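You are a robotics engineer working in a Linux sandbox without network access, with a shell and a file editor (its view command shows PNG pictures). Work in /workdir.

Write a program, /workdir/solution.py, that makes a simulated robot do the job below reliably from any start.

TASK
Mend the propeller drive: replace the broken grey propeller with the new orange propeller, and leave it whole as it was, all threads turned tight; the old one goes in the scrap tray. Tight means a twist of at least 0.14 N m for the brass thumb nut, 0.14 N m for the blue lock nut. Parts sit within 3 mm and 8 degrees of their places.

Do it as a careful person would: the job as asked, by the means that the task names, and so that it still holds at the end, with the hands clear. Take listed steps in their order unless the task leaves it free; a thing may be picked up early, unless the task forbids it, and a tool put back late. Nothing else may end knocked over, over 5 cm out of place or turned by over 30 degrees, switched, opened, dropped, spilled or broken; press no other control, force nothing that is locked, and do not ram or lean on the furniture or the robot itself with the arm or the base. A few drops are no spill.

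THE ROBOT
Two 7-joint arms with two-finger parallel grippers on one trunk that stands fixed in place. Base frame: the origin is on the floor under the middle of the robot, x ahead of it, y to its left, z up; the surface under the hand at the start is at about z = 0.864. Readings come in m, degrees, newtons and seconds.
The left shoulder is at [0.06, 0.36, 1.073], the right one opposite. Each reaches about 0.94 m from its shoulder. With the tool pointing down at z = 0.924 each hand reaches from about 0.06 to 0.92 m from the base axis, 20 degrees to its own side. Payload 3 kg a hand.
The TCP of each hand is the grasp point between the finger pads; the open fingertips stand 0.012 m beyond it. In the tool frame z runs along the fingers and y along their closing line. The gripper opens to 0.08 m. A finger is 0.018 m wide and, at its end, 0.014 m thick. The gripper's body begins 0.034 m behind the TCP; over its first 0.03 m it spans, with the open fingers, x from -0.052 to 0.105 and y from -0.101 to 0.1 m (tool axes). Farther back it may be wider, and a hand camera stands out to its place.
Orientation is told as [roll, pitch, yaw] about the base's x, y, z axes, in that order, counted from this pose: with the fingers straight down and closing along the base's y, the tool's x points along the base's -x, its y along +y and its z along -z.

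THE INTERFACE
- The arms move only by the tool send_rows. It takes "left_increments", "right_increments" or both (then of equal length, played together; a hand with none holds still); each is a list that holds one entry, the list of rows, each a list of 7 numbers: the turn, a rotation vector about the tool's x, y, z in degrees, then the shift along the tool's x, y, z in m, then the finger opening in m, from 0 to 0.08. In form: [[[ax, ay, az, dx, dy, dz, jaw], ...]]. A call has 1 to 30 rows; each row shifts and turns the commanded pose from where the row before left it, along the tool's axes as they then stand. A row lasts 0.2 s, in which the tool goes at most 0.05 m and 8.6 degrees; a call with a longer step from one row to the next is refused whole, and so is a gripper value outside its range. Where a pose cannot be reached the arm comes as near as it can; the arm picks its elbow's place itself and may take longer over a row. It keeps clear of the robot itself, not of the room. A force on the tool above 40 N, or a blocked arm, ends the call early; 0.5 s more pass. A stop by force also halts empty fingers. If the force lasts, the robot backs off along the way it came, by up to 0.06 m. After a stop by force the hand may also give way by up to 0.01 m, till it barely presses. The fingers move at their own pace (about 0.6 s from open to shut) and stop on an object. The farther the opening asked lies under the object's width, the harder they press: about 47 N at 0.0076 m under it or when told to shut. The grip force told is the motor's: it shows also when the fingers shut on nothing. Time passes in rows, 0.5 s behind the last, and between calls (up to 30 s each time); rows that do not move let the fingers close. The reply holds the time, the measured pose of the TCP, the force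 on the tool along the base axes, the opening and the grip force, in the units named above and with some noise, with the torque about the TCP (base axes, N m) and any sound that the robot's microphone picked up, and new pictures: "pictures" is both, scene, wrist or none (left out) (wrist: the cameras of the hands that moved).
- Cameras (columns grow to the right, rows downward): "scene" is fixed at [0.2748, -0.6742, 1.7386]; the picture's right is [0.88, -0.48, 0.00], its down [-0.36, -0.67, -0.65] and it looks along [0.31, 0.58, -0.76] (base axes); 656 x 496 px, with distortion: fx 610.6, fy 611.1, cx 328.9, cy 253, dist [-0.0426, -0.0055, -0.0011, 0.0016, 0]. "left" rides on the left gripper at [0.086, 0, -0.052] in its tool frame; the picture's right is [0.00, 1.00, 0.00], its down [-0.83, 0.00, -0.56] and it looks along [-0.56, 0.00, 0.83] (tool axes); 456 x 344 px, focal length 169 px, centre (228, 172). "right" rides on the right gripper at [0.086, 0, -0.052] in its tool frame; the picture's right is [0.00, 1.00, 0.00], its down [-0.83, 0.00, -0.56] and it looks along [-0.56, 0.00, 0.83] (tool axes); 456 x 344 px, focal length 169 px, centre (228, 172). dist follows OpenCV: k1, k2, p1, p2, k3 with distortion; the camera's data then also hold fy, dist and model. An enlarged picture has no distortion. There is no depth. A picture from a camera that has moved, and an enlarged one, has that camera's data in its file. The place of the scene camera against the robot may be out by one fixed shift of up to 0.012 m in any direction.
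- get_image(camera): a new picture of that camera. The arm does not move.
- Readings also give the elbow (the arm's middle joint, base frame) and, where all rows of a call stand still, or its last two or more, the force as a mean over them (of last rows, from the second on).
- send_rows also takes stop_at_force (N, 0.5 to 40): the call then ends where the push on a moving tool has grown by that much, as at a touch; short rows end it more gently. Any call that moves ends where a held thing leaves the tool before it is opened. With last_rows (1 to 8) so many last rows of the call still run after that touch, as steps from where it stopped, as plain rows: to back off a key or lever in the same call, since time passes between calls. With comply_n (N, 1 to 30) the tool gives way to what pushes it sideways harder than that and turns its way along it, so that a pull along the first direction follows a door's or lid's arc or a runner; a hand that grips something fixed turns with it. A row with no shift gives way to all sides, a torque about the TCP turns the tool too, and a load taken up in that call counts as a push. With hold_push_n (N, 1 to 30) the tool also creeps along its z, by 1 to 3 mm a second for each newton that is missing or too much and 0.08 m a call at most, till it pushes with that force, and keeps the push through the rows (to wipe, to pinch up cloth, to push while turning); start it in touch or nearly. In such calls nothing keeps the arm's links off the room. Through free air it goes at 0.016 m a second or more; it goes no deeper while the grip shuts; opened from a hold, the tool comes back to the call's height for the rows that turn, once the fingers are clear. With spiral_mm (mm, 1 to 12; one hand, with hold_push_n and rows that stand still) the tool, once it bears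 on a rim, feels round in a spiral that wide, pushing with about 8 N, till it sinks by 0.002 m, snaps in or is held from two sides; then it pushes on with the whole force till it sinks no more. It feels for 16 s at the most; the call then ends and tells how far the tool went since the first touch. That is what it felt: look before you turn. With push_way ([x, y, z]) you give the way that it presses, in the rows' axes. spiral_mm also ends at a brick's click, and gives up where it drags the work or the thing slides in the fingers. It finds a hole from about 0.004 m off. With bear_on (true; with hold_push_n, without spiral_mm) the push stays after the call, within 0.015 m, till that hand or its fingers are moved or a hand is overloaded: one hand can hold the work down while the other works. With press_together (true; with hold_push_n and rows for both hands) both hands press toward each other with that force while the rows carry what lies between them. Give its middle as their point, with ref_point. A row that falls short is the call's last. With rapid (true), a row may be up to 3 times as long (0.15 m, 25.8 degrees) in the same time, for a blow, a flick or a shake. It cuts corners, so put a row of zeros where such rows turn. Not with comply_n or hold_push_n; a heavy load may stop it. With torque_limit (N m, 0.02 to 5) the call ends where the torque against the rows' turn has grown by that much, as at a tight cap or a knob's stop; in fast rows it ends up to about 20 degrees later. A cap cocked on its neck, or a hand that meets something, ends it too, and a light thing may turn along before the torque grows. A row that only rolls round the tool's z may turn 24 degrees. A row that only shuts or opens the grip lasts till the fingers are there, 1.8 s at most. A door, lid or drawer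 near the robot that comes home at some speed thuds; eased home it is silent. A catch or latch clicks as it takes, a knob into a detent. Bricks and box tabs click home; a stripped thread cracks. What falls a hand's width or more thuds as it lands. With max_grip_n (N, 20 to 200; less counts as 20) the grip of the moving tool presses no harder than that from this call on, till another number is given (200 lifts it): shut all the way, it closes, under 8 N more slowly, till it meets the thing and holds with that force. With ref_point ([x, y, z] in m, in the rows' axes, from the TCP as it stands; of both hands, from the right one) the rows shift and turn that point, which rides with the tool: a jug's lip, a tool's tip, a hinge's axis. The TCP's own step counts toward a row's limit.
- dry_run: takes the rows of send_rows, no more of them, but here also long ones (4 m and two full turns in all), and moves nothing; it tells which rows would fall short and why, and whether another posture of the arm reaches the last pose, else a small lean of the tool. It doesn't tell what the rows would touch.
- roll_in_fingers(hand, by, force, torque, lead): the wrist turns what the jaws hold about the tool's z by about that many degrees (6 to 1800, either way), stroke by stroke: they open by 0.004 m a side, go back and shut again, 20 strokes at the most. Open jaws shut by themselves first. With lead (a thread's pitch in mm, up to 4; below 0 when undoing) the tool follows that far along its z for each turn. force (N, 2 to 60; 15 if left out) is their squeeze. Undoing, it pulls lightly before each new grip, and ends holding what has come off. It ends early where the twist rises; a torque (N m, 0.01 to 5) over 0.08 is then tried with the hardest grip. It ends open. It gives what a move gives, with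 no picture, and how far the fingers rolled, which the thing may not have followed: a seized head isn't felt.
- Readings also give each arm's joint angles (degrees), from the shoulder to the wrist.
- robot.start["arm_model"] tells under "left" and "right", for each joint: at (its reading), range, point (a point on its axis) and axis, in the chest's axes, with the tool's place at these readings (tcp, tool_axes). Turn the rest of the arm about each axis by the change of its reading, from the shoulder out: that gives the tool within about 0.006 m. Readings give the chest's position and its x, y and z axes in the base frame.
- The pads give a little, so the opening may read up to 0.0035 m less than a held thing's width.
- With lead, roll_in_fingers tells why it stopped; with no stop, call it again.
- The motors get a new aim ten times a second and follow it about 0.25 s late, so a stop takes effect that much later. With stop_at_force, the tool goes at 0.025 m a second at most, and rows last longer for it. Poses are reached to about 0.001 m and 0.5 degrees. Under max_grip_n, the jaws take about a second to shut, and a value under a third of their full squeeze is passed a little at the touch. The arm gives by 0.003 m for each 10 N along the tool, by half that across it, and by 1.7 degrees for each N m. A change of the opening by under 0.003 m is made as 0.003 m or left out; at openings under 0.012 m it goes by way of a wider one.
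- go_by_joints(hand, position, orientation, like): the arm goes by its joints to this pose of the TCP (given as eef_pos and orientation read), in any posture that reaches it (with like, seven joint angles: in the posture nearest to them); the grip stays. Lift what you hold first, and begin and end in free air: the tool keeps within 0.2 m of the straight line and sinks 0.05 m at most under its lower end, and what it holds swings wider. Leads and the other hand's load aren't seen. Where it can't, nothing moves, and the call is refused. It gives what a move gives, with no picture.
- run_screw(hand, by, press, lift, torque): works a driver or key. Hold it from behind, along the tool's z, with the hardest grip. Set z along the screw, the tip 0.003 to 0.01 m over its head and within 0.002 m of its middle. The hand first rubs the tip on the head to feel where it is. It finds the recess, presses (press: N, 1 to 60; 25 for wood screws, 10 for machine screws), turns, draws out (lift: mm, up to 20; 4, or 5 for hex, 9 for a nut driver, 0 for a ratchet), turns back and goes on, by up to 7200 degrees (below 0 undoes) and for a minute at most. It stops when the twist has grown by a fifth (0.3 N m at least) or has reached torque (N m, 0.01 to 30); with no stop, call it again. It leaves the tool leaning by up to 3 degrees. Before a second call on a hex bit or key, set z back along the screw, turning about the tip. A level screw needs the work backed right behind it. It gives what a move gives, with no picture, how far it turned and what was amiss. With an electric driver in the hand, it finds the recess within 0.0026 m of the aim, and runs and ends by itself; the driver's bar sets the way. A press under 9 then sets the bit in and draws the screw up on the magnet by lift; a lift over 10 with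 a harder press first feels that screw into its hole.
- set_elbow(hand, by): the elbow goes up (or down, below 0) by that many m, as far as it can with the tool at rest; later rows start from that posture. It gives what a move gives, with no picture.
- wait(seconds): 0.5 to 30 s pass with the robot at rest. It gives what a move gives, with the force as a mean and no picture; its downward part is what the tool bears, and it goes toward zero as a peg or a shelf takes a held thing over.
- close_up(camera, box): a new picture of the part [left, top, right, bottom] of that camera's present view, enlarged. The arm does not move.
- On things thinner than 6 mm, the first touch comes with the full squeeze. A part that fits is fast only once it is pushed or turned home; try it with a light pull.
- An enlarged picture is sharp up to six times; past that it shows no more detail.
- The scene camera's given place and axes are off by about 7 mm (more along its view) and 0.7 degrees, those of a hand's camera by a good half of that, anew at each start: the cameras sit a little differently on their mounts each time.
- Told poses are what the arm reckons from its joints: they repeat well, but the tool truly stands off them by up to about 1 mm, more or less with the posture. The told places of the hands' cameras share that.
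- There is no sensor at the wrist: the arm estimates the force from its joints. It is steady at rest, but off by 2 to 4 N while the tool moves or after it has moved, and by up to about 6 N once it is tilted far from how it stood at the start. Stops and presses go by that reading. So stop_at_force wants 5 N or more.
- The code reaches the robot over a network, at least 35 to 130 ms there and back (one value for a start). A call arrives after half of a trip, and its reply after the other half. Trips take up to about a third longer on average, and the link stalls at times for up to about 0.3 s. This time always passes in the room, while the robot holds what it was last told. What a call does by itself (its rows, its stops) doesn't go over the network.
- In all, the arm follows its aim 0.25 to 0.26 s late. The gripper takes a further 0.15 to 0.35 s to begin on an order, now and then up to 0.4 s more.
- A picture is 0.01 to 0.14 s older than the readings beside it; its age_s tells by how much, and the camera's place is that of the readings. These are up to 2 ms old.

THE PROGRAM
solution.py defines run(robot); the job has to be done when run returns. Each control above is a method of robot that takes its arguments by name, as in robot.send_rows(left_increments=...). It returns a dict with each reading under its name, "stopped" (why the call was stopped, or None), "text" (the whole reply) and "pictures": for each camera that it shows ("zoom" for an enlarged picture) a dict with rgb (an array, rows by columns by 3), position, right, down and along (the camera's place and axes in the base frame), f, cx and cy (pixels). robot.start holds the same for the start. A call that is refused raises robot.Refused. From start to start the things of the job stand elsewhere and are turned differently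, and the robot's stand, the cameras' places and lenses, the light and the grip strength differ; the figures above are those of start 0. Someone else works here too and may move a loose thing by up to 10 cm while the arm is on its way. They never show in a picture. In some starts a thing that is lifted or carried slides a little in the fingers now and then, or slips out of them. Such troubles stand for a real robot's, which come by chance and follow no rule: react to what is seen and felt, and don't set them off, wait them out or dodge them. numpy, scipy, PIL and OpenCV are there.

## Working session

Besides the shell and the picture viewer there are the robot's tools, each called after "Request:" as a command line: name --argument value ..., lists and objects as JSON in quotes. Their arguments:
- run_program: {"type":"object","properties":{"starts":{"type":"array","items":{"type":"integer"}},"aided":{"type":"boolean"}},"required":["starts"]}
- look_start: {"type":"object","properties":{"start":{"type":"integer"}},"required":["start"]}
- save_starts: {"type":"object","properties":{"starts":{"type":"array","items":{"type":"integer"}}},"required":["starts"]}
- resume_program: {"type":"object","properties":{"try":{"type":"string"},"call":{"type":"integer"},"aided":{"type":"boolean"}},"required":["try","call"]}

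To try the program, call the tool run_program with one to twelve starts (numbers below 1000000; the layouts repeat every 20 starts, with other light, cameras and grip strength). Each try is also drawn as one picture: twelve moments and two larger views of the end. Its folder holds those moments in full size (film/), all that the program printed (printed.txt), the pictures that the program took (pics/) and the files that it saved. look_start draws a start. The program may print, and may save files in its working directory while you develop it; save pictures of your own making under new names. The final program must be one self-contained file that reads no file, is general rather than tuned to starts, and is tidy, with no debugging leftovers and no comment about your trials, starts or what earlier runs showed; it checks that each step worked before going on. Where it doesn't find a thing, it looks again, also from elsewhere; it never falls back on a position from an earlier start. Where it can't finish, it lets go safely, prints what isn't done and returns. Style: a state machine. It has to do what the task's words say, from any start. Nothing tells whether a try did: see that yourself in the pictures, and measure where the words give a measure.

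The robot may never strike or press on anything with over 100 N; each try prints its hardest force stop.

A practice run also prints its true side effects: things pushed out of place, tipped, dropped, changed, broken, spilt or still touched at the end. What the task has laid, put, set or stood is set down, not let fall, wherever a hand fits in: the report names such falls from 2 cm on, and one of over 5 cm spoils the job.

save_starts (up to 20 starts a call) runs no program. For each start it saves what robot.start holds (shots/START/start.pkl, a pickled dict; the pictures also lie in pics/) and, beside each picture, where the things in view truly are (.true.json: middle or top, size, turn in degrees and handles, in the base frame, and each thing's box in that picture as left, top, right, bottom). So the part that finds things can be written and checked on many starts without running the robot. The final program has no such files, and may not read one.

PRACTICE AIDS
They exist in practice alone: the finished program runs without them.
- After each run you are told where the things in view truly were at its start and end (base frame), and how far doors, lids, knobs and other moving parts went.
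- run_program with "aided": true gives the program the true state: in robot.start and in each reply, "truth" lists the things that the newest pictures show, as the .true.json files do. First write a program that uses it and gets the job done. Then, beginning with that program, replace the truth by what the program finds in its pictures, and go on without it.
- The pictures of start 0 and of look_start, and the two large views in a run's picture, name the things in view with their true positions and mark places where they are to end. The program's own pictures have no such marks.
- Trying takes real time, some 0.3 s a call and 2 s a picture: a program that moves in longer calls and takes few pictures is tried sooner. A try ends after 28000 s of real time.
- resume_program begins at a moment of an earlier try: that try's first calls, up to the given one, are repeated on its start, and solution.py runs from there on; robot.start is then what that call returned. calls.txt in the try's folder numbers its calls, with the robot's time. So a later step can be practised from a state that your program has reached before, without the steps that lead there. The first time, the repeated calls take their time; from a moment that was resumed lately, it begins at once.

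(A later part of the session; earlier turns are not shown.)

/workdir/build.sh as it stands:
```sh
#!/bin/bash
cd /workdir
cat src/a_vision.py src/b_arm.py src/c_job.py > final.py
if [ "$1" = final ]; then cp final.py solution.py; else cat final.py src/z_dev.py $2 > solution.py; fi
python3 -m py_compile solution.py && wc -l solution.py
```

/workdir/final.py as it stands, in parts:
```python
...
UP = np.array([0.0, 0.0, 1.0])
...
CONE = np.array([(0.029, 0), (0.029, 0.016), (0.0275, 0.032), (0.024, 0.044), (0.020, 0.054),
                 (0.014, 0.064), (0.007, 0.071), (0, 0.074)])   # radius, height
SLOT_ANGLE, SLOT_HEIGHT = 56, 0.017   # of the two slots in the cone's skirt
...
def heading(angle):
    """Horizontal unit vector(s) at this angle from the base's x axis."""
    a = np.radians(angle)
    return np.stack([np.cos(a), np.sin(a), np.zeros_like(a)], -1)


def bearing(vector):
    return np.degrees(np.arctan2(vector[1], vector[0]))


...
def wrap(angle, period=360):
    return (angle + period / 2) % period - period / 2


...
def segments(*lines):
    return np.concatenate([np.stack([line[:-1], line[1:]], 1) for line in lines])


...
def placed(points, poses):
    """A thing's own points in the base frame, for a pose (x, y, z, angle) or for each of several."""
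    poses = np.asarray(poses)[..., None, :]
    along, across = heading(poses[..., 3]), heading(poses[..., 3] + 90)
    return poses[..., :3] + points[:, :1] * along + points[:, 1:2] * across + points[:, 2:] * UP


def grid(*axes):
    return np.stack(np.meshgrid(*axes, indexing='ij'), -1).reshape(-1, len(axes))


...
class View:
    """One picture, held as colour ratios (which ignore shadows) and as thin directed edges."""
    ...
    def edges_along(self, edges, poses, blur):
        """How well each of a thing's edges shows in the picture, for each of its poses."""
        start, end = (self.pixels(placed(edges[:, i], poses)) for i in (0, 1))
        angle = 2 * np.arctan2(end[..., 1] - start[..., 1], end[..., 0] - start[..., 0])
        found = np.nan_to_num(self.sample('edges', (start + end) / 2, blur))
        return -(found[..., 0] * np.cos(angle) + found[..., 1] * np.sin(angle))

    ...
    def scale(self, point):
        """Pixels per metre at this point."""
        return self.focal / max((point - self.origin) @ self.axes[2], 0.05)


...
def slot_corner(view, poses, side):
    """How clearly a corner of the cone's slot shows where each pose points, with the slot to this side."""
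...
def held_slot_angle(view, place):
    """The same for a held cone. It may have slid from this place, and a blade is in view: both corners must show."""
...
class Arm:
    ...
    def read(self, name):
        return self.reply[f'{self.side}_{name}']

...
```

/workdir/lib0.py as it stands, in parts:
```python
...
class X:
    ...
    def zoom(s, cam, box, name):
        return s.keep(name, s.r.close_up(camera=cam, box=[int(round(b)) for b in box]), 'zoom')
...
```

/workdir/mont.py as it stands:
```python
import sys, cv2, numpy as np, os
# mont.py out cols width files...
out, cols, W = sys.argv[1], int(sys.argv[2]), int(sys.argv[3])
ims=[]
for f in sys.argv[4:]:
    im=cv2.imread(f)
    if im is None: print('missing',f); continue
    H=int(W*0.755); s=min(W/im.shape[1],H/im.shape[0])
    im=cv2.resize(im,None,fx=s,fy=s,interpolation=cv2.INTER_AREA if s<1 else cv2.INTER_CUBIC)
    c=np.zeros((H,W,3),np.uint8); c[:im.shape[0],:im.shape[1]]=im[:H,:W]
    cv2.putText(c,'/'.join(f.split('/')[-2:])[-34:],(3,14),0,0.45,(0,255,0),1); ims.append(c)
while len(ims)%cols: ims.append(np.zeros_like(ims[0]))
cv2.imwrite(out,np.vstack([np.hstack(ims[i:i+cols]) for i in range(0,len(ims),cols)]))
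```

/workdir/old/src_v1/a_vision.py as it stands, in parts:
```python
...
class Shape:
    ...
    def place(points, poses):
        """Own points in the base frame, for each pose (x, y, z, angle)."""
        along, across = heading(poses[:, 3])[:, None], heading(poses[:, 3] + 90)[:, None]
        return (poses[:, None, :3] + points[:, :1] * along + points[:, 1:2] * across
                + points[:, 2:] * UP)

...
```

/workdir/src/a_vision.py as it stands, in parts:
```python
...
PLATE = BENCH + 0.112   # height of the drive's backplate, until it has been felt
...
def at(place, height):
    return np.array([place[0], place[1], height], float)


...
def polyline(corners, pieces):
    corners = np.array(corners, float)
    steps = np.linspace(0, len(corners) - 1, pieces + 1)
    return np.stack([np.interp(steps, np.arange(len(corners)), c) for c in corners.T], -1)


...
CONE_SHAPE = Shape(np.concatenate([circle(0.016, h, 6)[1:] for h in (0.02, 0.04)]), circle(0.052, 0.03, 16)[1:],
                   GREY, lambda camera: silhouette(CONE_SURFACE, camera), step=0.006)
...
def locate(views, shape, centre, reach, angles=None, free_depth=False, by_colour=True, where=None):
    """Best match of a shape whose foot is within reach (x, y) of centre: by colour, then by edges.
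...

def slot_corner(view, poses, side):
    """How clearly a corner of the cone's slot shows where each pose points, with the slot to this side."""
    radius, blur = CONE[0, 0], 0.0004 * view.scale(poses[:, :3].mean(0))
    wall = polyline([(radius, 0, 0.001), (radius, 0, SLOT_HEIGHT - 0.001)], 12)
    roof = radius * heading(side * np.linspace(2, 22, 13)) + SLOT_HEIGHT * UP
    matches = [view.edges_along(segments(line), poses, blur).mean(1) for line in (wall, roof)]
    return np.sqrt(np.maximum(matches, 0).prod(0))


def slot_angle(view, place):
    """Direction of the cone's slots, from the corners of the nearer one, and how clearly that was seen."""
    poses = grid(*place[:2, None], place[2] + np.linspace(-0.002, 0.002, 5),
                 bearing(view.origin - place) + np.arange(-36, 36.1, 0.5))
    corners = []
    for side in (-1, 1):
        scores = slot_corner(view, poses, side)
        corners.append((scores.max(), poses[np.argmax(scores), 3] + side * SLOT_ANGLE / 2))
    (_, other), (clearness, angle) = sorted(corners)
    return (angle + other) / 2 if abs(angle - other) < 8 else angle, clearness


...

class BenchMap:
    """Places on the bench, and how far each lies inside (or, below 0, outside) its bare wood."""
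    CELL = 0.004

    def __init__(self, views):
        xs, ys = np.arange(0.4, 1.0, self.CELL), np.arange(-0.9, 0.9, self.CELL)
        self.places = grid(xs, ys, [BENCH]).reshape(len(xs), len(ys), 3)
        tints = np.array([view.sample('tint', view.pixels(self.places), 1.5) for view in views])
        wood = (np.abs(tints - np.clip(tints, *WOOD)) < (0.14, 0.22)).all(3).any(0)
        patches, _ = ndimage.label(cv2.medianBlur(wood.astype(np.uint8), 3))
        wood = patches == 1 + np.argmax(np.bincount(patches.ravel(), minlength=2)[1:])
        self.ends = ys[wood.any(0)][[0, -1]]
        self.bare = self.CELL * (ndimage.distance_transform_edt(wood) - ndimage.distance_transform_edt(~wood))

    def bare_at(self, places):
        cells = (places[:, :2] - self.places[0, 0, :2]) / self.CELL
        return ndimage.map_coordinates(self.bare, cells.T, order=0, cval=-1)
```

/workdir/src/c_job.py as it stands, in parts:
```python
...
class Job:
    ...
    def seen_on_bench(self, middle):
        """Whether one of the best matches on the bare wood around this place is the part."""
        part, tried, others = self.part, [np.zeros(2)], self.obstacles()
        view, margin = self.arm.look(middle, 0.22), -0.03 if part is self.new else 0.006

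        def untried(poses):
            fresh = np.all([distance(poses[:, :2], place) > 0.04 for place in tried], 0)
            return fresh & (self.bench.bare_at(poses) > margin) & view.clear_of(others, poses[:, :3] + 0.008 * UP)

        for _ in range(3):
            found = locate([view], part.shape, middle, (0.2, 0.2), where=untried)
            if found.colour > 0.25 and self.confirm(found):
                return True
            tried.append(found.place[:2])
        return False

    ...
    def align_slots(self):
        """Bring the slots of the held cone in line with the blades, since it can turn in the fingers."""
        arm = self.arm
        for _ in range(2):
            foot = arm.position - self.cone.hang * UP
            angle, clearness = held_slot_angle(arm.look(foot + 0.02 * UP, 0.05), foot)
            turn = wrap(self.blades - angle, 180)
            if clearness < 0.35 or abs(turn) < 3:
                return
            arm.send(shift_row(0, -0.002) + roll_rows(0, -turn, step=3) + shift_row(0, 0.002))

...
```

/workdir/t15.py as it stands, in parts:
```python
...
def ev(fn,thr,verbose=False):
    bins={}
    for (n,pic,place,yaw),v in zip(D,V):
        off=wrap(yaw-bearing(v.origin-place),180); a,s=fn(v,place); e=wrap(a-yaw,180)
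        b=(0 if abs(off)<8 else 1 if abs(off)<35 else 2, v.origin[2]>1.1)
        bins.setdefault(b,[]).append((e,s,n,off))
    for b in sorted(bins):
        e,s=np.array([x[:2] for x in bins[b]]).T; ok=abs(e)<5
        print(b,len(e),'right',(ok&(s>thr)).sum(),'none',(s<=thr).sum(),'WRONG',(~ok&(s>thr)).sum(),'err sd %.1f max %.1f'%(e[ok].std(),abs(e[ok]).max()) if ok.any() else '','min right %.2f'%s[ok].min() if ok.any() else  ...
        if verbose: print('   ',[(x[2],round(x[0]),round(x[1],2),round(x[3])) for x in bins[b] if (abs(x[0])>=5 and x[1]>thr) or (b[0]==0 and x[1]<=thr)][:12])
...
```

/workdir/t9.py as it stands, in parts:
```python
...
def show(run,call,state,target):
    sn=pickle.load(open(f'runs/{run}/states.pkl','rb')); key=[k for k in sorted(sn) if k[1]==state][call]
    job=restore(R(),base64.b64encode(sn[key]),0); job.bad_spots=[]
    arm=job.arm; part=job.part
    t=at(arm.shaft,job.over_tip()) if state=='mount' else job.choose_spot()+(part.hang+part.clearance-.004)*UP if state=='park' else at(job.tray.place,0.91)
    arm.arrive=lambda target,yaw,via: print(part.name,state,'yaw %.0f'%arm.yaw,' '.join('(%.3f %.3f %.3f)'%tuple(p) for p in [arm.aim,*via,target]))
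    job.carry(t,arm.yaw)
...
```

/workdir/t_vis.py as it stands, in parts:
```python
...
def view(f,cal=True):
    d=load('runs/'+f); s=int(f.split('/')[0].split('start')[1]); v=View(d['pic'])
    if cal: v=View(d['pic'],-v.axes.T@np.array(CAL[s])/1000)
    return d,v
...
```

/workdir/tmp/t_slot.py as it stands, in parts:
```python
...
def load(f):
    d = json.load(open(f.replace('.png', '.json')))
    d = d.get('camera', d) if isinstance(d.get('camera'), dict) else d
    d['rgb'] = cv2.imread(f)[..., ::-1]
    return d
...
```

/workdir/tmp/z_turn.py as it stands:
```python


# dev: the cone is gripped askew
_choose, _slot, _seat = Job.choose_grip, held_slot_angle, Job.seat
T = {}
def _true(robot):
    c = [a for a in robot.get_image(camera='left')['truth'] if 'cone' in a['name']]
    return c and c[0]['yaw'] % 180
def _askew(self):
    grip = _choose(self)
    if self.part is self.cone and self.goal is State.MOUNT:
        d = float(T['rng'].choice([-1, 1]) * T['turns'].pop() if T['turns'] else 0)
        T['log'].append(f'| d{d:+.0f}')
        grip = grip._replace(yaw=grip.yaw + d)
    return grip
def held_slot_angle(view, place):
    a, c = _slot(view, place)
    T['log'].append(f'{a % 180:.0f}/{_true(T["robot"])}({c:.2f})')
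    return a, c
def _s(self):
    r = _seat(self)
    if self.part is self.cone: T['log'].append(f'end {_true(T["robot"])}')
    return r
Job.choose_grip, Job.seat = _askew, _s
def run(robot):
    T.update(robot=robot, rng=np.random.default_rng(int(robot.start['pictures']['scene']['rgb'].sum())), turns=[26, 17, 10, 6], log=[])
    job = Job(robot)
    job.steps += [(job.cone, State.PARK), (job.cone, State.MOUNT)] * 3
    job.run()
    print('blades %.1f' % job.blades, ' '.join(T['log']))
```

Request:
run_program --starts '[81,65,70,72,78,84]' --aided true

```text
start 81: the program ran to its end; ended at 1089 s after 691 calls; force stops 0; side effects: none; picture: runs/052_start81/film.png
truly, at the start (base frame, m): new orange propeller middle [0.63, -0.28, 0.89], turned -90.0 degrees; spinner cone middle [0.675, 0.02, 1.013], turned -90.0 degrees; broken grey propeller middle [0.675, 0.038, 0.982], turned -90.0 degrees; scrap tray top [0.645, 0.36, 0.868], turned -90.0 degrees; propeller leaflet middle [0.807, -0.302, 0.997], turned -93.0 degrees
truly, at the end (base frame, m): new orange propeller middle [0.675, 0.02, 0.982], turned -86.0 degrees; spinner cone middle [0.675, 0.02, 1.013], turned -90.0 degrees; broken grey propeller middle [0.646, 0.381, 0.874], turned -90.0 degrees; scrap tray top [0.645, 0.36, 0.868], turned -90.0 degrees; scrap tray middle [0.645, 0.36, 0.875], turned -90.0 degrees; propeller leaflet middle [0.807, -0.302, 0.997], turned -93.0 degrees
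truly, parts that move: upper right workbench drawer slides from 0 (shut) to 300 (open) mm: 0 at the start, 0 to 0 on the way, 0 at the end; lower right workbench drawer slides from 0 (shut) to 300 (open) mm: 0 at the start, 0 to 0 on the way, 0 at the end; vice jaw slides from 0 (shut) to 80 (open) mm: 0 at the start, 0 to 0 on the way, 0 at the end; upper left workbench drawer slides from 0 (shut) to 300 (open) mm: 0 at the start, 0 to 0 on the way, 0 at the end; lower left workbench drawer slides from 0 (shut) to 300 (open) mm: 0 at the start, 0 to 0 on the way, 0 at the end; vice handle turns from 0 (shut) to 7200 (open) degrees: 0 at the start, 0 to 0 on the way, 0 at the end
PARK: the spinner cone slipped out of the fingers
The propeller is replaced.
blades 90.1 | d+6 84/84.0(0.73) 92/89.0(0.52) end 89.0 | d+10 80/79.0(0.53) 81/89.0(0.63) end 98.0 | d-17 105/105.0(0.62) 90/91.0(0.55) 92/90.0(0.65) end 90.0 | d-26 116/115.0(0.61) 91/90.0(0.78) end 90.0

start 65: the program ran to its end; ended at 1075 s after 655 calls; force stops 0; side effects: none; picture: runs/052_start65/film.png
truly, at the start (base frame, m): new orange propeller middle [0.63, -0.33, 0.89], turned -90.0 degrees; spinner cone middle [0.675, -0.03, 1.013], turned -90.0 degrees; broken grey propeller middle [0.675, -0.011, 0.982], turned -90.0 degrees; scrap tray top [0.645, 0.31, 0.868], turned -90.0 degrees; scrap tray middle [0.645, 0.31, 0.875], turned -90.0 degrees
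truly, at the end (base frame, m): new orange propeller middle [0.675, -0.03, 0.982], turned -86.0 degrees; spinner cone middle [0.675, -0.03, 1.013], turned -90.0 degrees; broken grey propeller middle [0.648, 0.333, 0.874], turned -90.0 degrees; scrap tray top [0.645, 0.31, 0.868], turned -90.0 degrees; scrap tray middle [0.645, 0.31, 0.875], turned -90.0 degrees; propeller leaflet middle [0.794, -0.389, 0.997], turned -85.0 degrees
truly, parts that move: upper right workbench drawer slides from 0 (shut) to 300 (open) mm: 0 at the start, 0 to 0 on the way, 0 at the end; lower right workbench drawer slides from 0 (shut) to 300 (open) mm: 0 at the start, 0 to 0 on the way, 0 at the end; vice jaw slides from 0 (shut) to 80 (open) mm: 0 at the start, 0 to 0 on the way, 0 at the end; upper left workbench drawer slides from 0 (shut) to 300 (open) mm: 0 at the start, 0 to 0 on the way, 0 at the end; lower left workbench drawer slides from 0 (shut) to 300 (open) mm: 0 at the start, 0 to 0 on the way, 0 at the end; vice handle turns from 0 (shut) to 7200 (open) degrees: 0 at the start, 0 to 0 on the way, 0 at the end
MOUNT: the brass thumb nut slipped out of the fingers
The propeller is replaced.
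blades 88.8 | d+6 84/84.0(0.65) 90/89.0(0.57) end 89.0 | d-10 100/101.0(0.66) 89/91.0(0.61) end 90.0 | d-17 107/106.0(0.67) 87/88.0(0.59) end 88.0 | d-26 114/116.0(0.60) 90/90.0(0.58) end 90.0

start 70: the program ran to its end; ended at 1044 s after 639 calls; force stops 0; side effects: none; picture: runs/052_start70/film.png
truly, at the start (base frame, m): new orange propeller middle [0.63, -0.28, 0.89], turned -90.0 degrees; spinner cone middle [0.675, 0.02, 1.013], turned -90.0 degrees; broken grey propeller middle [0.675, 0.038, 0.982], turned -90.0 degrees; scrap tray top [0.645, 0.36, 0.868], turned -90.0 degrees; scrap tray middle [0.645, 0.36, 0.875], turned -90.0 degrees
truly, at the end (base frame, m): new orange propeller middle [0.675, 0.02, 0.982], turned -86.0 degrees; spinner cone middle [0.675, 0.02, 1.013], turned -89.0 degrees; broken grey propeller middle [0.645, 0.381, 0.874], turned -90.0 degrees; scrap tray top [0.645, 0.36, 0.868], turned -90.0 degrees; scrap tray middle [0.645, 0.36, 0.875], turned -90.0 degrees; propeller leaflet middle [0.808, -0.35, 0.997], turned -95.0 degrees
truly, parts that move: upper right workbench drawer slides from 0 (shut) to 300 (open) mm: 0 at the start, 0 to 0 on the way, 0 at the end; lower right workbench drawer slides from 0 (shut) to 300 (open) mm: 0 at the start, 0 to 0 on the way, 0 at the end; vice jaw slides from 0 (shut) to 80 (open) mm: 0 at the start, 0 to 0 on the way, 0 at the end; upper left workbench drawer slides from 0 (shut) to 300 (open) mm: 0 at the start, 0 to 0 on the way, 0 at the end; lower left workbench drawer slides from 0 (shut) to 300 (open) mm: 0 at the start, 0 to 0 on the way, 0 at the end; vice handle turns from 0 (shut) to 7200 (open) degrees: 0 at the start, 0 to 0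 on the way, 0 at the end
The propeller is replaced.
blades 89.8 | d+6 84/83.0(0.54) 90/89.0(0.48) end 89.0 | d-10 99/100.0(0.59) 90/92.0(0.58) end 92.0 | d+17 73/73.0(0.71) 90/89.0(0.55) end 90.0 | d-26 114/116.0(0.58) 90/92.0(0.54) end 91.0

start 72: the program ran to its end; ended at 1049 s after 636 calls; force stops 0; side effects: none; picture: runs/052_start72/film.png
truly, at the start (base frame, m): new orange propeller middle [0.63, -0.33, 0.89], turned -90.0 degrees; spinner cone middle [0.675, -0.03, 1.013], turned -90.0 degrees; broken grey propeller middle [0.675, -0.012, 0.982], turned -90.0 degrees; scrap tray top [0.645, 0.31, 0.868], turned -90.0 degrees; scrap tray middle [0.645, 0.31, 0.875], turned -90.0 degrees
truly, at the end (base frame, m): new orange propeller middle [0.675, -0.03, 0.982], turned -86.0 degrees; spinner cone middle [0.675, -0.03, 1.013], turned -91.0 degrees; broken grey propeller middle [0.647, 0.33, 0.874], turned -90.0 degrees; scrap tray top [0.645, 0.31, 0.868], turned -90.0 degrees; scrap tray middle [0.645, 0.31, 0.875], turned -90.0 degrees; propeller leaflet middle [0.8, -0.386, 0.997], turned -95.0 degrees
truly, parts that move: upper right workbench drawer slides from 0 (shut) to 300 (open) mm: 0 at the start, 0 to 0 on the way, 0 at the end; lower right workbench drawer slides from 0 (shut) to 300 (open) mm: 0 at the start, 0 to 0 on the way, 0 at the end; vice jaw slides from 0 (shut) to 80 (open) mm: 0 at the start, 0 to 0 on the way, 0 at the end; upper left workbench drawer slides from 0 (shut) to 300 (open) mm: 0 at the start, 0 to 0 on the way, 0 at the end; vice handle turns from 0 (shut) to 7200 (open) degrees: 0 at the start, 0 to 0 on the way, 0 at the end; lower left workbench drawer slides from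 0 (shut) to 300 (open) mm: 0 at the start, 0 to 0 on the way, 0 at the end
The propeller is replaced.
blades 90.1 | d+6 84/83.0(0.66) 90/89.0(0.53) end 89.0 | d+10 79/78.0(0.75) 90/89.0(0.69) end 89.0 | d+17 74/73.0(0.63) 91/90.0(0.62) end 90.0 | d+26 65/64.0(0.75) 90/89.0(0.80) end 89.0

start 78: the program ran to its end; ended at 1037 s after 651 calls; force stops 0; side effects: none; picture: runs/052_start78/film.png
truly, at the start (base frame, m): new orange propeller middle [0.63, -0.28, 0.89], turned -90.0 degrees; spinner cone middle [0.675, 0.02, 1.013], turned -90.0 degrees; broken grey propeller middle [0.675, 0.038, 0.982], turned -90.0 degrees; scrap tray top [0.645, 0.36, 0.868], turned -90.0 degrees; propeller leaflet middle [0.814, -0.299, 0.997], turned -91.0 degrees; scrap tray middle [0.645, 0.36, 0.875], turned -90.0 degrees
truly, at the end (base frame, m): new orange propeller middle [0.675, 0.02, 0.982], turned -86.0 degrees; spinner cone middle [0.675, 0.02, 1.013], turned -88.0 degrees; broken grey propeller middle [0.647, 0.379, 0.874], turned -91.0 degrees; scrap tray top [0.645, 0.36, 0.868], turned -90.0 degrees; scrap tray middle [0.645, 0.36, 0.875], turned -90.0 degrees; propeller leaflet middle [0.814, -0.299, 0.997], turned -91.0 degrees
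truly, parts that move: upper right workbench drawer slides from 0 (shut) to 300 (open) mm: 0 at the start, 0 to 0 on the way, 0 at the end; lower right workbench drawer slides from 0 (shut) to 300 (open) mm: 0 at the start, 0 to 0 on the way, 0 at the end; vice jaw slides from 0 (shut) to 80 (open) mm: 0 at the start, 0 to 0 on the way, 0 at the end; upper left workbench drawer slides from 0 (shut) to 300 (open) mm: 0 at the start, 0 to 0 on the way, 0 at the end; lower left workbench drawer slides from 0 (shut) to 300 (open) mm: 0 at the start, 0 to 0 on the way, 0 at the end; vice handle turns from 0 (shut) to 7200 (open) degrees: 0 at the start, 0 to 0 on the way, 0 at the end
PICK_UP: the spinner cone is not where it was
The propeller is replaced.
blades 89.9 | d+6 83/83.0(0.55) 90/91.0(0.53) end 91.0 | d-10 103/102.0(0.67) 87/89.0(0.64) end 93.0 | d-17 106/106.0(0.64) 88/90.0(0.67) end 89.0 | d-26 114/115.0(0.60) 90/92.0(0.53) end 92.0

start 84: the program ran to its end; ended at 989 s after 626 calls; force stops 0; side effects: none; picture: runs/052_start84/film.png
truly, at the start (base frame, m): new orange propeller middle [0.63, -0.28, 0.89], turned -90.0 degrees; spinner cone middle [0.675, 0.02, 1.013], turned -90.0 degrees; broken grey propeller middle [0.675, 0.039, 0.982], turned -90.0 degrees; scrap tray top [0.645, 0.36, 0.868], turned -90.0 degrees
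truly, at the end (base frame, m): new orange propeller middle [0.675, 0.02, 0.982], turned -86.0 degrees; spinner cone middle [0.675, 0.02, 1.013], turned -90.0 degrees; broken grey propeller middle [0.646, 0.377, 0.874], turned -89.0 degrees; scrap tray middle [0.645, 0.36, 0.875], turned -90.0 degrees; propeller leaflet middle [0.785, -0.324, 0.997], turned -85.0 degrees
truly, parts that move: upper right workbench drawer slides from 0 (shut) to 300 (open) mm: 0 at the start, 0 to 0 on the way, 0 at the end; lower right workbench drawer slides from 0 (shut) to 300 (open) mm: 0 at the start, 0 to 0 on the way, 0 at the end; vice jaw slides from 0 (shut) to 80 (open) mm: 0 at the start, 0 to 0 on the way, 0 at the end; upper left workbench drawer slides from 0 (shut) to 300 (open) mm: 0 at the start, 0 to 0 on the way, 0 at the end; lower left workbench drawer slides from 0 (shut) to 300 (open) mm: 0 at the start, 0 to 0 on the way, 0 at the end; vice handle turns from 0 (shut) to 7200 (open) degrees: 0 at the start, 0 to 0 on the way, 0 at the end
The propeller is replaced.
blades 90.1 | d-6 99/97.0(0.62) 90/88.0(0.52) end 88.0 | d-10 101/101.0(0.61) 91/90.0(0.65) end 90.0 | d-17 107/106.0(0.68) 91/90.0(0.55) end 90.0 | d+26 66/64.0(0.67) 90/88.0(0.79) end 90.0
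```

```bash
cd /workdir && ls runs/052_start81/pics | grep -v json | tail -36 | tr '\n' ' '; ls runs/052_start81/pics/*zoom.png | tail -20 > tmp/l.txt; python3 - <<'EOF'
import json
for f in open('/workdir/tmp/l.txt').read().split():
    d=json.load(open('/workdir/'+f.replace('.png','.json')))
    print(f[-12:], d['position'], d['right'], d['f'], d.get('age_s'))
EOF
```

```text
337_zoom.png 418_zoom.png 494_zoom.png 506_zoom.png 507_left.png 510_zoom.png 511_left.png 528_left.png 544_zoom.png 545_zoom.png 550_zoom.png 553_zoom.png 572_zoom.png 574_zoom.png 587_zoom.png 588_left.png 590_zoom.png 591_left.png 610_left.png 626_zoom.png 628_zoom.png 630_zoom.png 642_zoom.png 643_left.png 645_zoom.png 646_left.png 667_zoom.png 668_left.png 685_left.png 701_zoom.png 703_zoom.png 720_zoom.png 721_left.png 723_zoom.png 724_left.png 746_left.png 506_zoom.png [0.6742, 0.1061, 1.0689] [1.0, 0.0009, -0.0017] 370.0 0.039
510_zoom.png [0.6659, 0.106, 1.0689] [0.9954, 0.0962, -0.0005] 370.0 0.032
544_zoom.png [0.604, 0.597, 1.1959] [-0.0009, 1.0, -0.0016] 274.0 0.03
545_zoom.png [0.6041, 0.5972, 1.1955] [-0.001, 1.0, -0.0019] 818.2 0.027
550_zoom.png [0.7616, 0.6372, 1.021] [1.0, -0.0055, -0.0007] 374.8 0.044
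553_zoom.png [0.8081, 0.6211, 1.021] [0.8248, -0.5654, -0.0023] 374.8 0.028
572_zoom.png [0.6638, 0.7463, 1.0204] [1.0, -0.0009, 0.0021] 373.8 0.024
574_zoom.png [0.6652, 0.7466, 1.0202] [1.0, -0.0012, 0.0019] 372.4 0.039
587_zoom.png [0.6737, 0.1052, 1.0689] [1.0, 0.005, 0.0019] 370.0 0.039
590_zoom.png [0.6589, 0.1039, 1.0694] [0.9842, 0.1771, 0.0026] 370.0 0.033
626_zoom.png [0.6635, 0.7462, 1.0207] [1.0, 0.0012, 0.0018] 374.8 0.051
628_zoom.png [0.652, 0.7444, 1.0207] [0.9904, 0.1383, 0.0018] 372.4 0.05
630_zoom.png [0.6529, 0.7451, 1.0207] [0.9907, 0.1365, 0.0014] 374.8 0.026
642_zoom.png [0.6744, 0.1052, 1.0797] [1.0, 0.0086, -0.0015] 370.0 0.024
645_zoom.png [0.6971, 0.1033, 1.0793] [0.9688, -0.248, -0.0006] 370.0 0.045
667_zoom.png [0.6743, 0.1062, 1.0694] [1.0, 0.0006, 0.0008] 370.0 0.044
701_zoom.png [0.6634, 0.746, 1.0203] [1.0, 0.0038, -0.0002] 373.8 0.03
703_zoom.png [0.6644, 0.7446, 1.0202] [1.0, -0.0053, -0.0005] 372.4 0.045
720_zoom.png [0.674, 0.1062, 1.0739] [1.0, -0.0006, -0.0023] 370.0 0.053
723_zoom.png [0.7105, 0.0978, 1.0738] [0.9058, -0.4238, -0.0013] 370.0 0.039
```

```bash
cd /workdir && P=runs/052_start81/pics; python3 mont.py tmp/m.png 3 520 $P/587_zoom.png $P/590_zoom.png $P/510_zoom.png
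```

```text
(no output)
```

View /workdir/tmp/m.png

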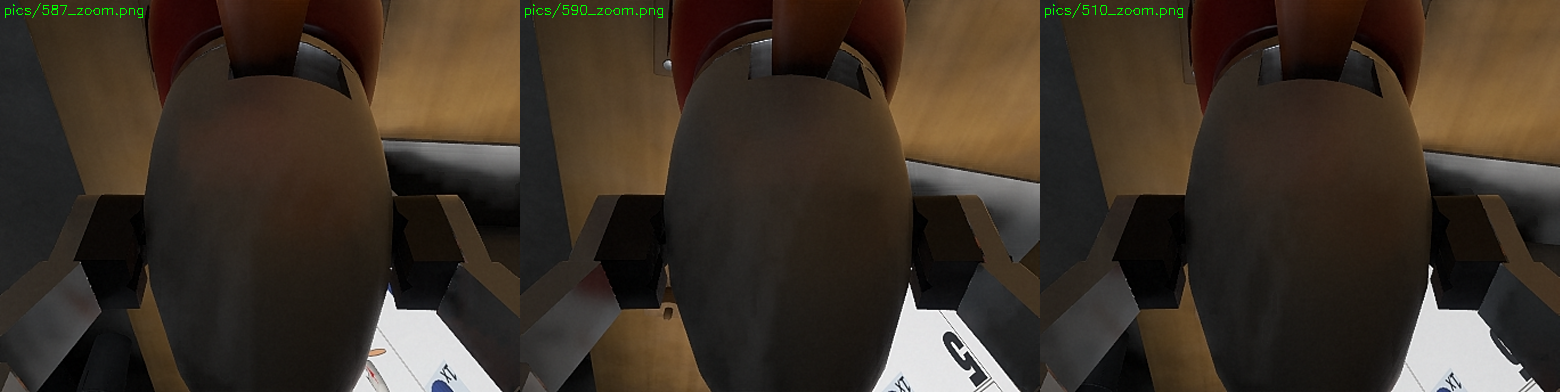

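```bash
cd /workdir && cat > tmp/t_slot2.py <<'EOF'
import sys, json, glob, re
sys.path.insert(0, '/workdir')
from final import *
def load(f):
    d = json.load(open(f.replace('.png', '.json'))); d['rgb'] = cv2.imread(f)[..., ::-1]; return d
def curves(view, place):
    facing = bearing(view.origin - place)
    shifts = grid(np.linspace(-0.006, 0.006, 7), [0], np.linspace(-0.016, 0.008, 41))
    turns = np.arange(-30, 31)
    poses = np.concatenate([np.insert(placed(shifts, [*place, facing]), 3, facing + t, 1) for t in turns])
    radius, blur = CONE[0, 0], 0.0004 * view.scale(place)
    out = {}
    c, b = [], []
    for side in (-1, 1):
        p = poses - (0, 0, 0, side * SLOT_ANGLE / 2)
        c.append(slot_corner(view, p, side))
        beyond = radius * heading(-side * np.linspace(2, 9, 7)) + SLOT_HEIGHT * UP
        b.append(np.maximum(view.edges_along(segments(beyond), p, blur).mean(1), 0))
    c, b = np.array(c), np.array(b)
    out['old'] = c.min(0); out['min-.5b'] = (c - 0.5 * b).min(0); out['mean-b'] = (c - b).mean(0); out['gm-.5b'] = np.sqrt(np.maximum(c - 0.5 * b, 0).prod(0))
    return facing + turns, {k: v.reshape(len(turns), -1).max(1) for k, v in out.items()}
res = {}
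for run in sorted(glob.glob('runs/' + sys.argv[1] + '_*')):
    truths = [float(x) for x in re.findall(r'/(\d+\.0)\(', open(run + '/printed.txt').read())]
    items = []
    for f in sorted(glob.glob(run + '/pics/*zoom.png')):
        d = load(f); r, dn, al = (np.array(d[k]) for k in ('right', 'down', 'along'))
        x, z = -0.8267 * dn - 0.5627 * al, -0.5627 * dn + 0.8267 * al
        tcp = np.array(d['position']) - 0.086 * x + 0.052 * z
        if abs(tcp[0] - 0.675) < 0.004 and min(abs(tcp[1] - 0.02), abs(tcp[1] + 0.03)) < 0.004 and tcp[2] < 1.05: items.append((f, d, tcp, r))
    assert len(items) == len(truths), (run, len(items), len(truths))
    errs = [held_slot_angle(View(d), tcp - 0.04 * UP)[0] % 180 - t for (f, d, tcp, r), t in zip(items, truths)]
    shift = -np.radians(np.median(errs)) * 0.029 * -1
    for (f, d, tcp, r), t in zip(items, truths):
        a, cs = curves(View(d, shift * r), tcp - 0.04 * UP)
        e = wrap(a - t, 180)
        for k, v in cs.items():
            res.setdefault(k, []).append((e[np.argmax(v)], v[abs(e) < 3].max(), v[abs(e) > 6].max()))
for k, v in res.items():
    v = np.array(v); m = v[:, 1] - v[:, 2]
    print(k, len(v), 'err sd %.1f max %.1f' % (v[:, 0].std(), abs(v[:, 0]).max()), 'true min %.2f' % v[:, 1].min(), 'false max %.2f' % v[:, 2].max(), 'margins', np.round(np.sort(m)[:6], 2))
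EOF
python3 tmp/t_slot2.py 052
```

```text
old 49 err sd 12.4 max 47.3 true min 0.00 false max 0.64 margins [-0.4  -0.3  -0.2  -0.16 -0.15 -0.14]
min-.5b 49 err sd 14.7 max 54.7 true min 0.00 false max 0.50 margins [-0.4  -0.29 -0.21 -0.2  -0.16 -0.14]
mean-b 49 err sd 9.8 max 47.3 true min 0.07 false max 0.55 margins [-0.26 -0.15 -0.15 -0.09 -0.08 -0.08]
gm-.5b 49 err sd 12.3 max 47.3 true min 0.00 false max 0.53 margins [-0.39 -0.3  -0.21 -0.19 -0.17 -0.17]
```

```bash
cd /workdir && sed -i 's/shift = -np.radians(np.median(errs)) \* 0.029 \* -1/shift = -np.radians(np.median(errs)) * 0.029; print(run, np.round(errs), round(shift, 4))/' tmp/t_slot2.py && python3 tmp/t_slot2.py 052
```

```text
runs/052_start65 [ 2.  2.  2. -0.  1.  1.  1.  1.] -0.0005
runs/052_start70 [-12. -18. -38.   2.  -8.  -8. -50. -48.] 0.0077
runs/052_start72 [ 4.  4.  4.  4. -3.  5.  3.  4.] -0.002
runs/052_start78 [  5.  -5.  16. -20. -30. -15. -26. -22.] 0.0089
runs/052_start81 [ -8. -11. -10. -14.  -6.  14.  -3.  -5.  -5.] 0.0028
runs/052_start84 [ 5.  5.  4.  5.  6.  4.  6. 53.] -0.0027
old 49 err sd 22.2 max 57.6 true min 0.00 false max 0.46 margins [-0.4  -0.35 -0.35 -0.33 -0.32 -0.32]
min-.5b 49 err sd 21.6 max 57.6 true min 0.00 false max 0.44 margins [-0.37 -0.35 -0.34 -0.33 -0.31 -0.29]
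mean-b 49 err sd 20.0 max 58.3 true min 0.05 false max 0.44 margins [-0.31 -0.3  -0.29 -0.25 -0.24 -0.24]
gm-.5b 49 err sd 21.8 max 57.6 true min 0.00 false max 0.46 margins [-0.37 -0.35 -0.35 -0.34 -0.34 -0.34]
```

```bash
cd /workdir && python3 - <<'EOF'
s=open('tmp/t_slot2.py').read()
i=s.index("    errs = ["); j=s.index("        e = wrap(")
s=s[:i]+'''    def axes_of(d):
        r, dn, al = (np.array(d[k]) for k in ('right', 'down', 'along'))
        return np.array([-0.8267 * dn - 0.5627 * al, r, -0.5627 * dn + 0.8267 * al]).T
    cal = [load(f) for f in sorted(glob.glob(run + '/pics/*zoom.png'))[2:4]]
    guess = at(items[0][2], PLATE)
    fs = [locate([View(d)], CONE_SHAPE, guess, (0.024, 0.024), free_depth=True) for d in cal]
    shaft = at(np.mean([f.place for f in fs], 0), PLATE)
    shift = -np.mean([axes_of(d).T @ (f.place - shaft) for d, f in zip(cal, fs)], 0)
    print(run, np.round(shift, 4), [round(f.edges, 2) for f in fs])
    for (f, d, tcp, r), t in zip(items, truths):
        a, cs = curves(View(d, axes_of(d) @ shift), tcp - 0.04 * UP)
'''+s[j:]
open('tmp/t_slot2.py','w').write(s)
EOF
python3 tmp/t_slot2.py 052
```

```text
runs/052_start65 [0.0009 0.0007 0.0023] [np.float64(1.04), np.float64(0.93)]
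runs/052_start70 [ 0.0059 -0.0045 -0.0096] [np.float64(0.88), np.float64(0.8)]
runs/052_start72 [-0.0009  0.0014 -0.0022] [np.float64(1.01), np.float64(0.89)]
runs/052_start78 [ 0.004   0.0079 -0.0067] [np.float64(0.92), np.float64(0.87)]
runs/052_start81 [-0.0068 -0.0023  0.0008] [np.float64(1.04), np.float64(1.02)]
runs/052_start84 [ 0.0026  0.002  -0.0076] [np.float64(0.94), np.float64(0.96)]
old 49 err sd 1.4 max 6.0 true min 0.46 false max 0.53 margins [0.03 0.09 0.1  0.1  0.13 0.14]
min-.5b 49 err sd 1.1 max 3.1 true min 0.45 false max 0.45 margins [0.09 0.11 0.12 0.13 0.14 0.14]
mean-b 49 err sd 8.0 max 55.8 true min 0.48 false max 0.52 margins [-0.04  0.05  0.07  0.1   0.12  0.12]
gm-.5b 49 err sd 1.1 max 3.1 true min 0.54 false max 0.51 margins [0.08 0.08 0.14 0.15 0.16 0.16]
```

```bash
cd /workdir && python3 - <<'EOF'
s=open('tmp/t_slot2.py').read()
i=s.index("    out['old']"); j=s.index("    return facing + turns")
s=s[:i]+'''    gm = lambda x: np.sqrt(np.maximum(x, 0).prod(0))
    out['gm'] = gm(c)
    for k in (0.5, 1.0): out[f'gm-{k}b'] = gm(c - k * b); out[f'min-{k}b'] = (c - k * b).min(0)
    out['gm*(1-b)'] = gm(c * (1 - b))
    walls = [view.edges_along(segments(polyline([radius * heading(s * 28) + 0.001 * UP, radius * heading(s * 28) + 0.016 * UP], 12)), poses, blur).mean(1) for s in (-1, 1)]
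    roofs = [view.edges_along(segments(radius * heading(s * np.linspace(14, 27, 9)) + SLOT_HEIGHT * UP), poses, blur).mean(1) for s in (-1, 1)]
    four = np.maximum([*walls, *roofs], 0)
    out['four gm'] = four.prod(0) ** 0.25
    out['four gm-b'] = four.prod(0) ** 0.25 - 0.5 * b.max(0)
    out['four min'] = four.min(0)
'''+s[j:]
open('tmp/t_slot2.py','w').write(s)
EOF
python3 tmp/t_slot2.py 052 | tail -9
```

```text
gm 49 err sd 1.4 max 6.0 true min 0.55 false max 0.58 margins [0.04 0.04 0.12 0.13 0.14 0.14]
gm-0.5b 49 err sd 1.1 max 3.1 true min 0.54 false max 0.51 margins [0.08 0.08 0.14 0.15 0.16 0.16]
min-0.5b 49 err sd 1.1 max 3.1 true min 0.45 false max 0.45 margins [0.09 0.11 0.12 0.13 0.14 0.14]
gm-1.0b 49 err sd 11.1 max 55.8 true min 0.38 false max 0.51 margins [-0.07 -0.    0.11  0.12  0.12  0.15]
min-1.0b 49 err sd 7.9 max 55.4 true min 0.28 false max 0.43 margins [-0.02  0.04  0.09  0.1   0.12  0.16]
gm*(1-b) 49 err sd 1.1 max 3.1 true min 0.49 false max 0.51 margins [0.02 0.1  0.1  0.14 0.14 0.14]
four gm 49 err sd 1.0 max 2.3 true min 0.54 false max 0.56 margins [0.04 0.1  0.13 0.15 0.15 0.16]
four gm-b 49 err sd 1.0 max 2.3 true min 0.47 false max 0.46 margins [0.02 0.12 0.15 0.17 0.2  0.2 ]
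four min 49 err sd 1.1 max 3.1 true min 0.29 false max 0.48 margins [0.   0.05 0.07 0.11 0.12 0.14]
```

```bash
cd /workdir && python3 - <<'EOF'
p='src/a_vision.py'
s=open(p).read()
i=s.index('def slot_corner('); j=s.index('def slot_angle(')
s=s[:i]+'''def slot_corner(view, poses, side, overrun=0.0):
    """How clearly a corner of the cone's slot shows where each pose points, with the slot to this side.

    A roof that runs on past the corner counts against it, with the weight overrun.
    """
    radius, blur = CONE[0, 0], 0.0004 * view.scale(poses[:, :3].mean(0))
    lines = [polyline([(radius, 0, 0.001), (radius, 0, SLOT_HEIGHT - 0.001)], 12)]
    lines += [radius * heading(side * np.linspace(*arc)) + SLOT_HEIGHT * UP for arc in ((2, 22, 13), (-2, -9, 7))]
    wall, roof, past = (np.maximum(view.edges_along(segments(line), poses, blur).mean(1), 0) for line in lines)
    return np.sqrt(wall * roof) - overrun * past


'''+s[j:]
i=s.index('def held_slot_angle('); j=s.index('class BenchMap:')
s=s[:i]+'''def held_slot_angle(view, place):
    """The same for a held cone, which may have slid from this place. A blade is in view, so both corners must show."""
    facing = bearing(view.origin - place)
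    places = placed(grid(np.linspace(-0.006, 0.006, 7), [0], np.linspace(-0.016, 0.008, 41)), [*place, facing])
    poses = np.concatenate([np.insert(places, 3, facing + turn, 1) for turn in range(-30, 31)])
    scores = np.minimum(*(slot_corner(view, poses - (0, 0, 0, side * SLOT_ANGLE / 2), side, overrun=0.5)
                          for side in (-1, 1)))
    return poses[np.argmax(scores), 3], scores.max()


'''+s[j:]
open(p,'w').write(s)
p='src/c_job.py'
s=open(p).read()
s=s.replace("""        for _ in range(2):
            foot = arm.position""","""        for _ in range(3):
            foot = arm.position""").replace("if clearness < 0.35 or abs(turn) < 3:","if clearness < 0.33 or abs(turn) < 3.5:")
open(p,'w').write(s)
EOF
./build.sh final; awk 'length>120' final.py; sed -i 's/turns=\[26, 17, 10, 6\]/turns=[20, 14, 11, 8]/' tmp/z_turn.py; cat final.py tmp/z_turn.py > solution.py && python3 -m py_compile solution.py
```

```text
1562 solution.py
```

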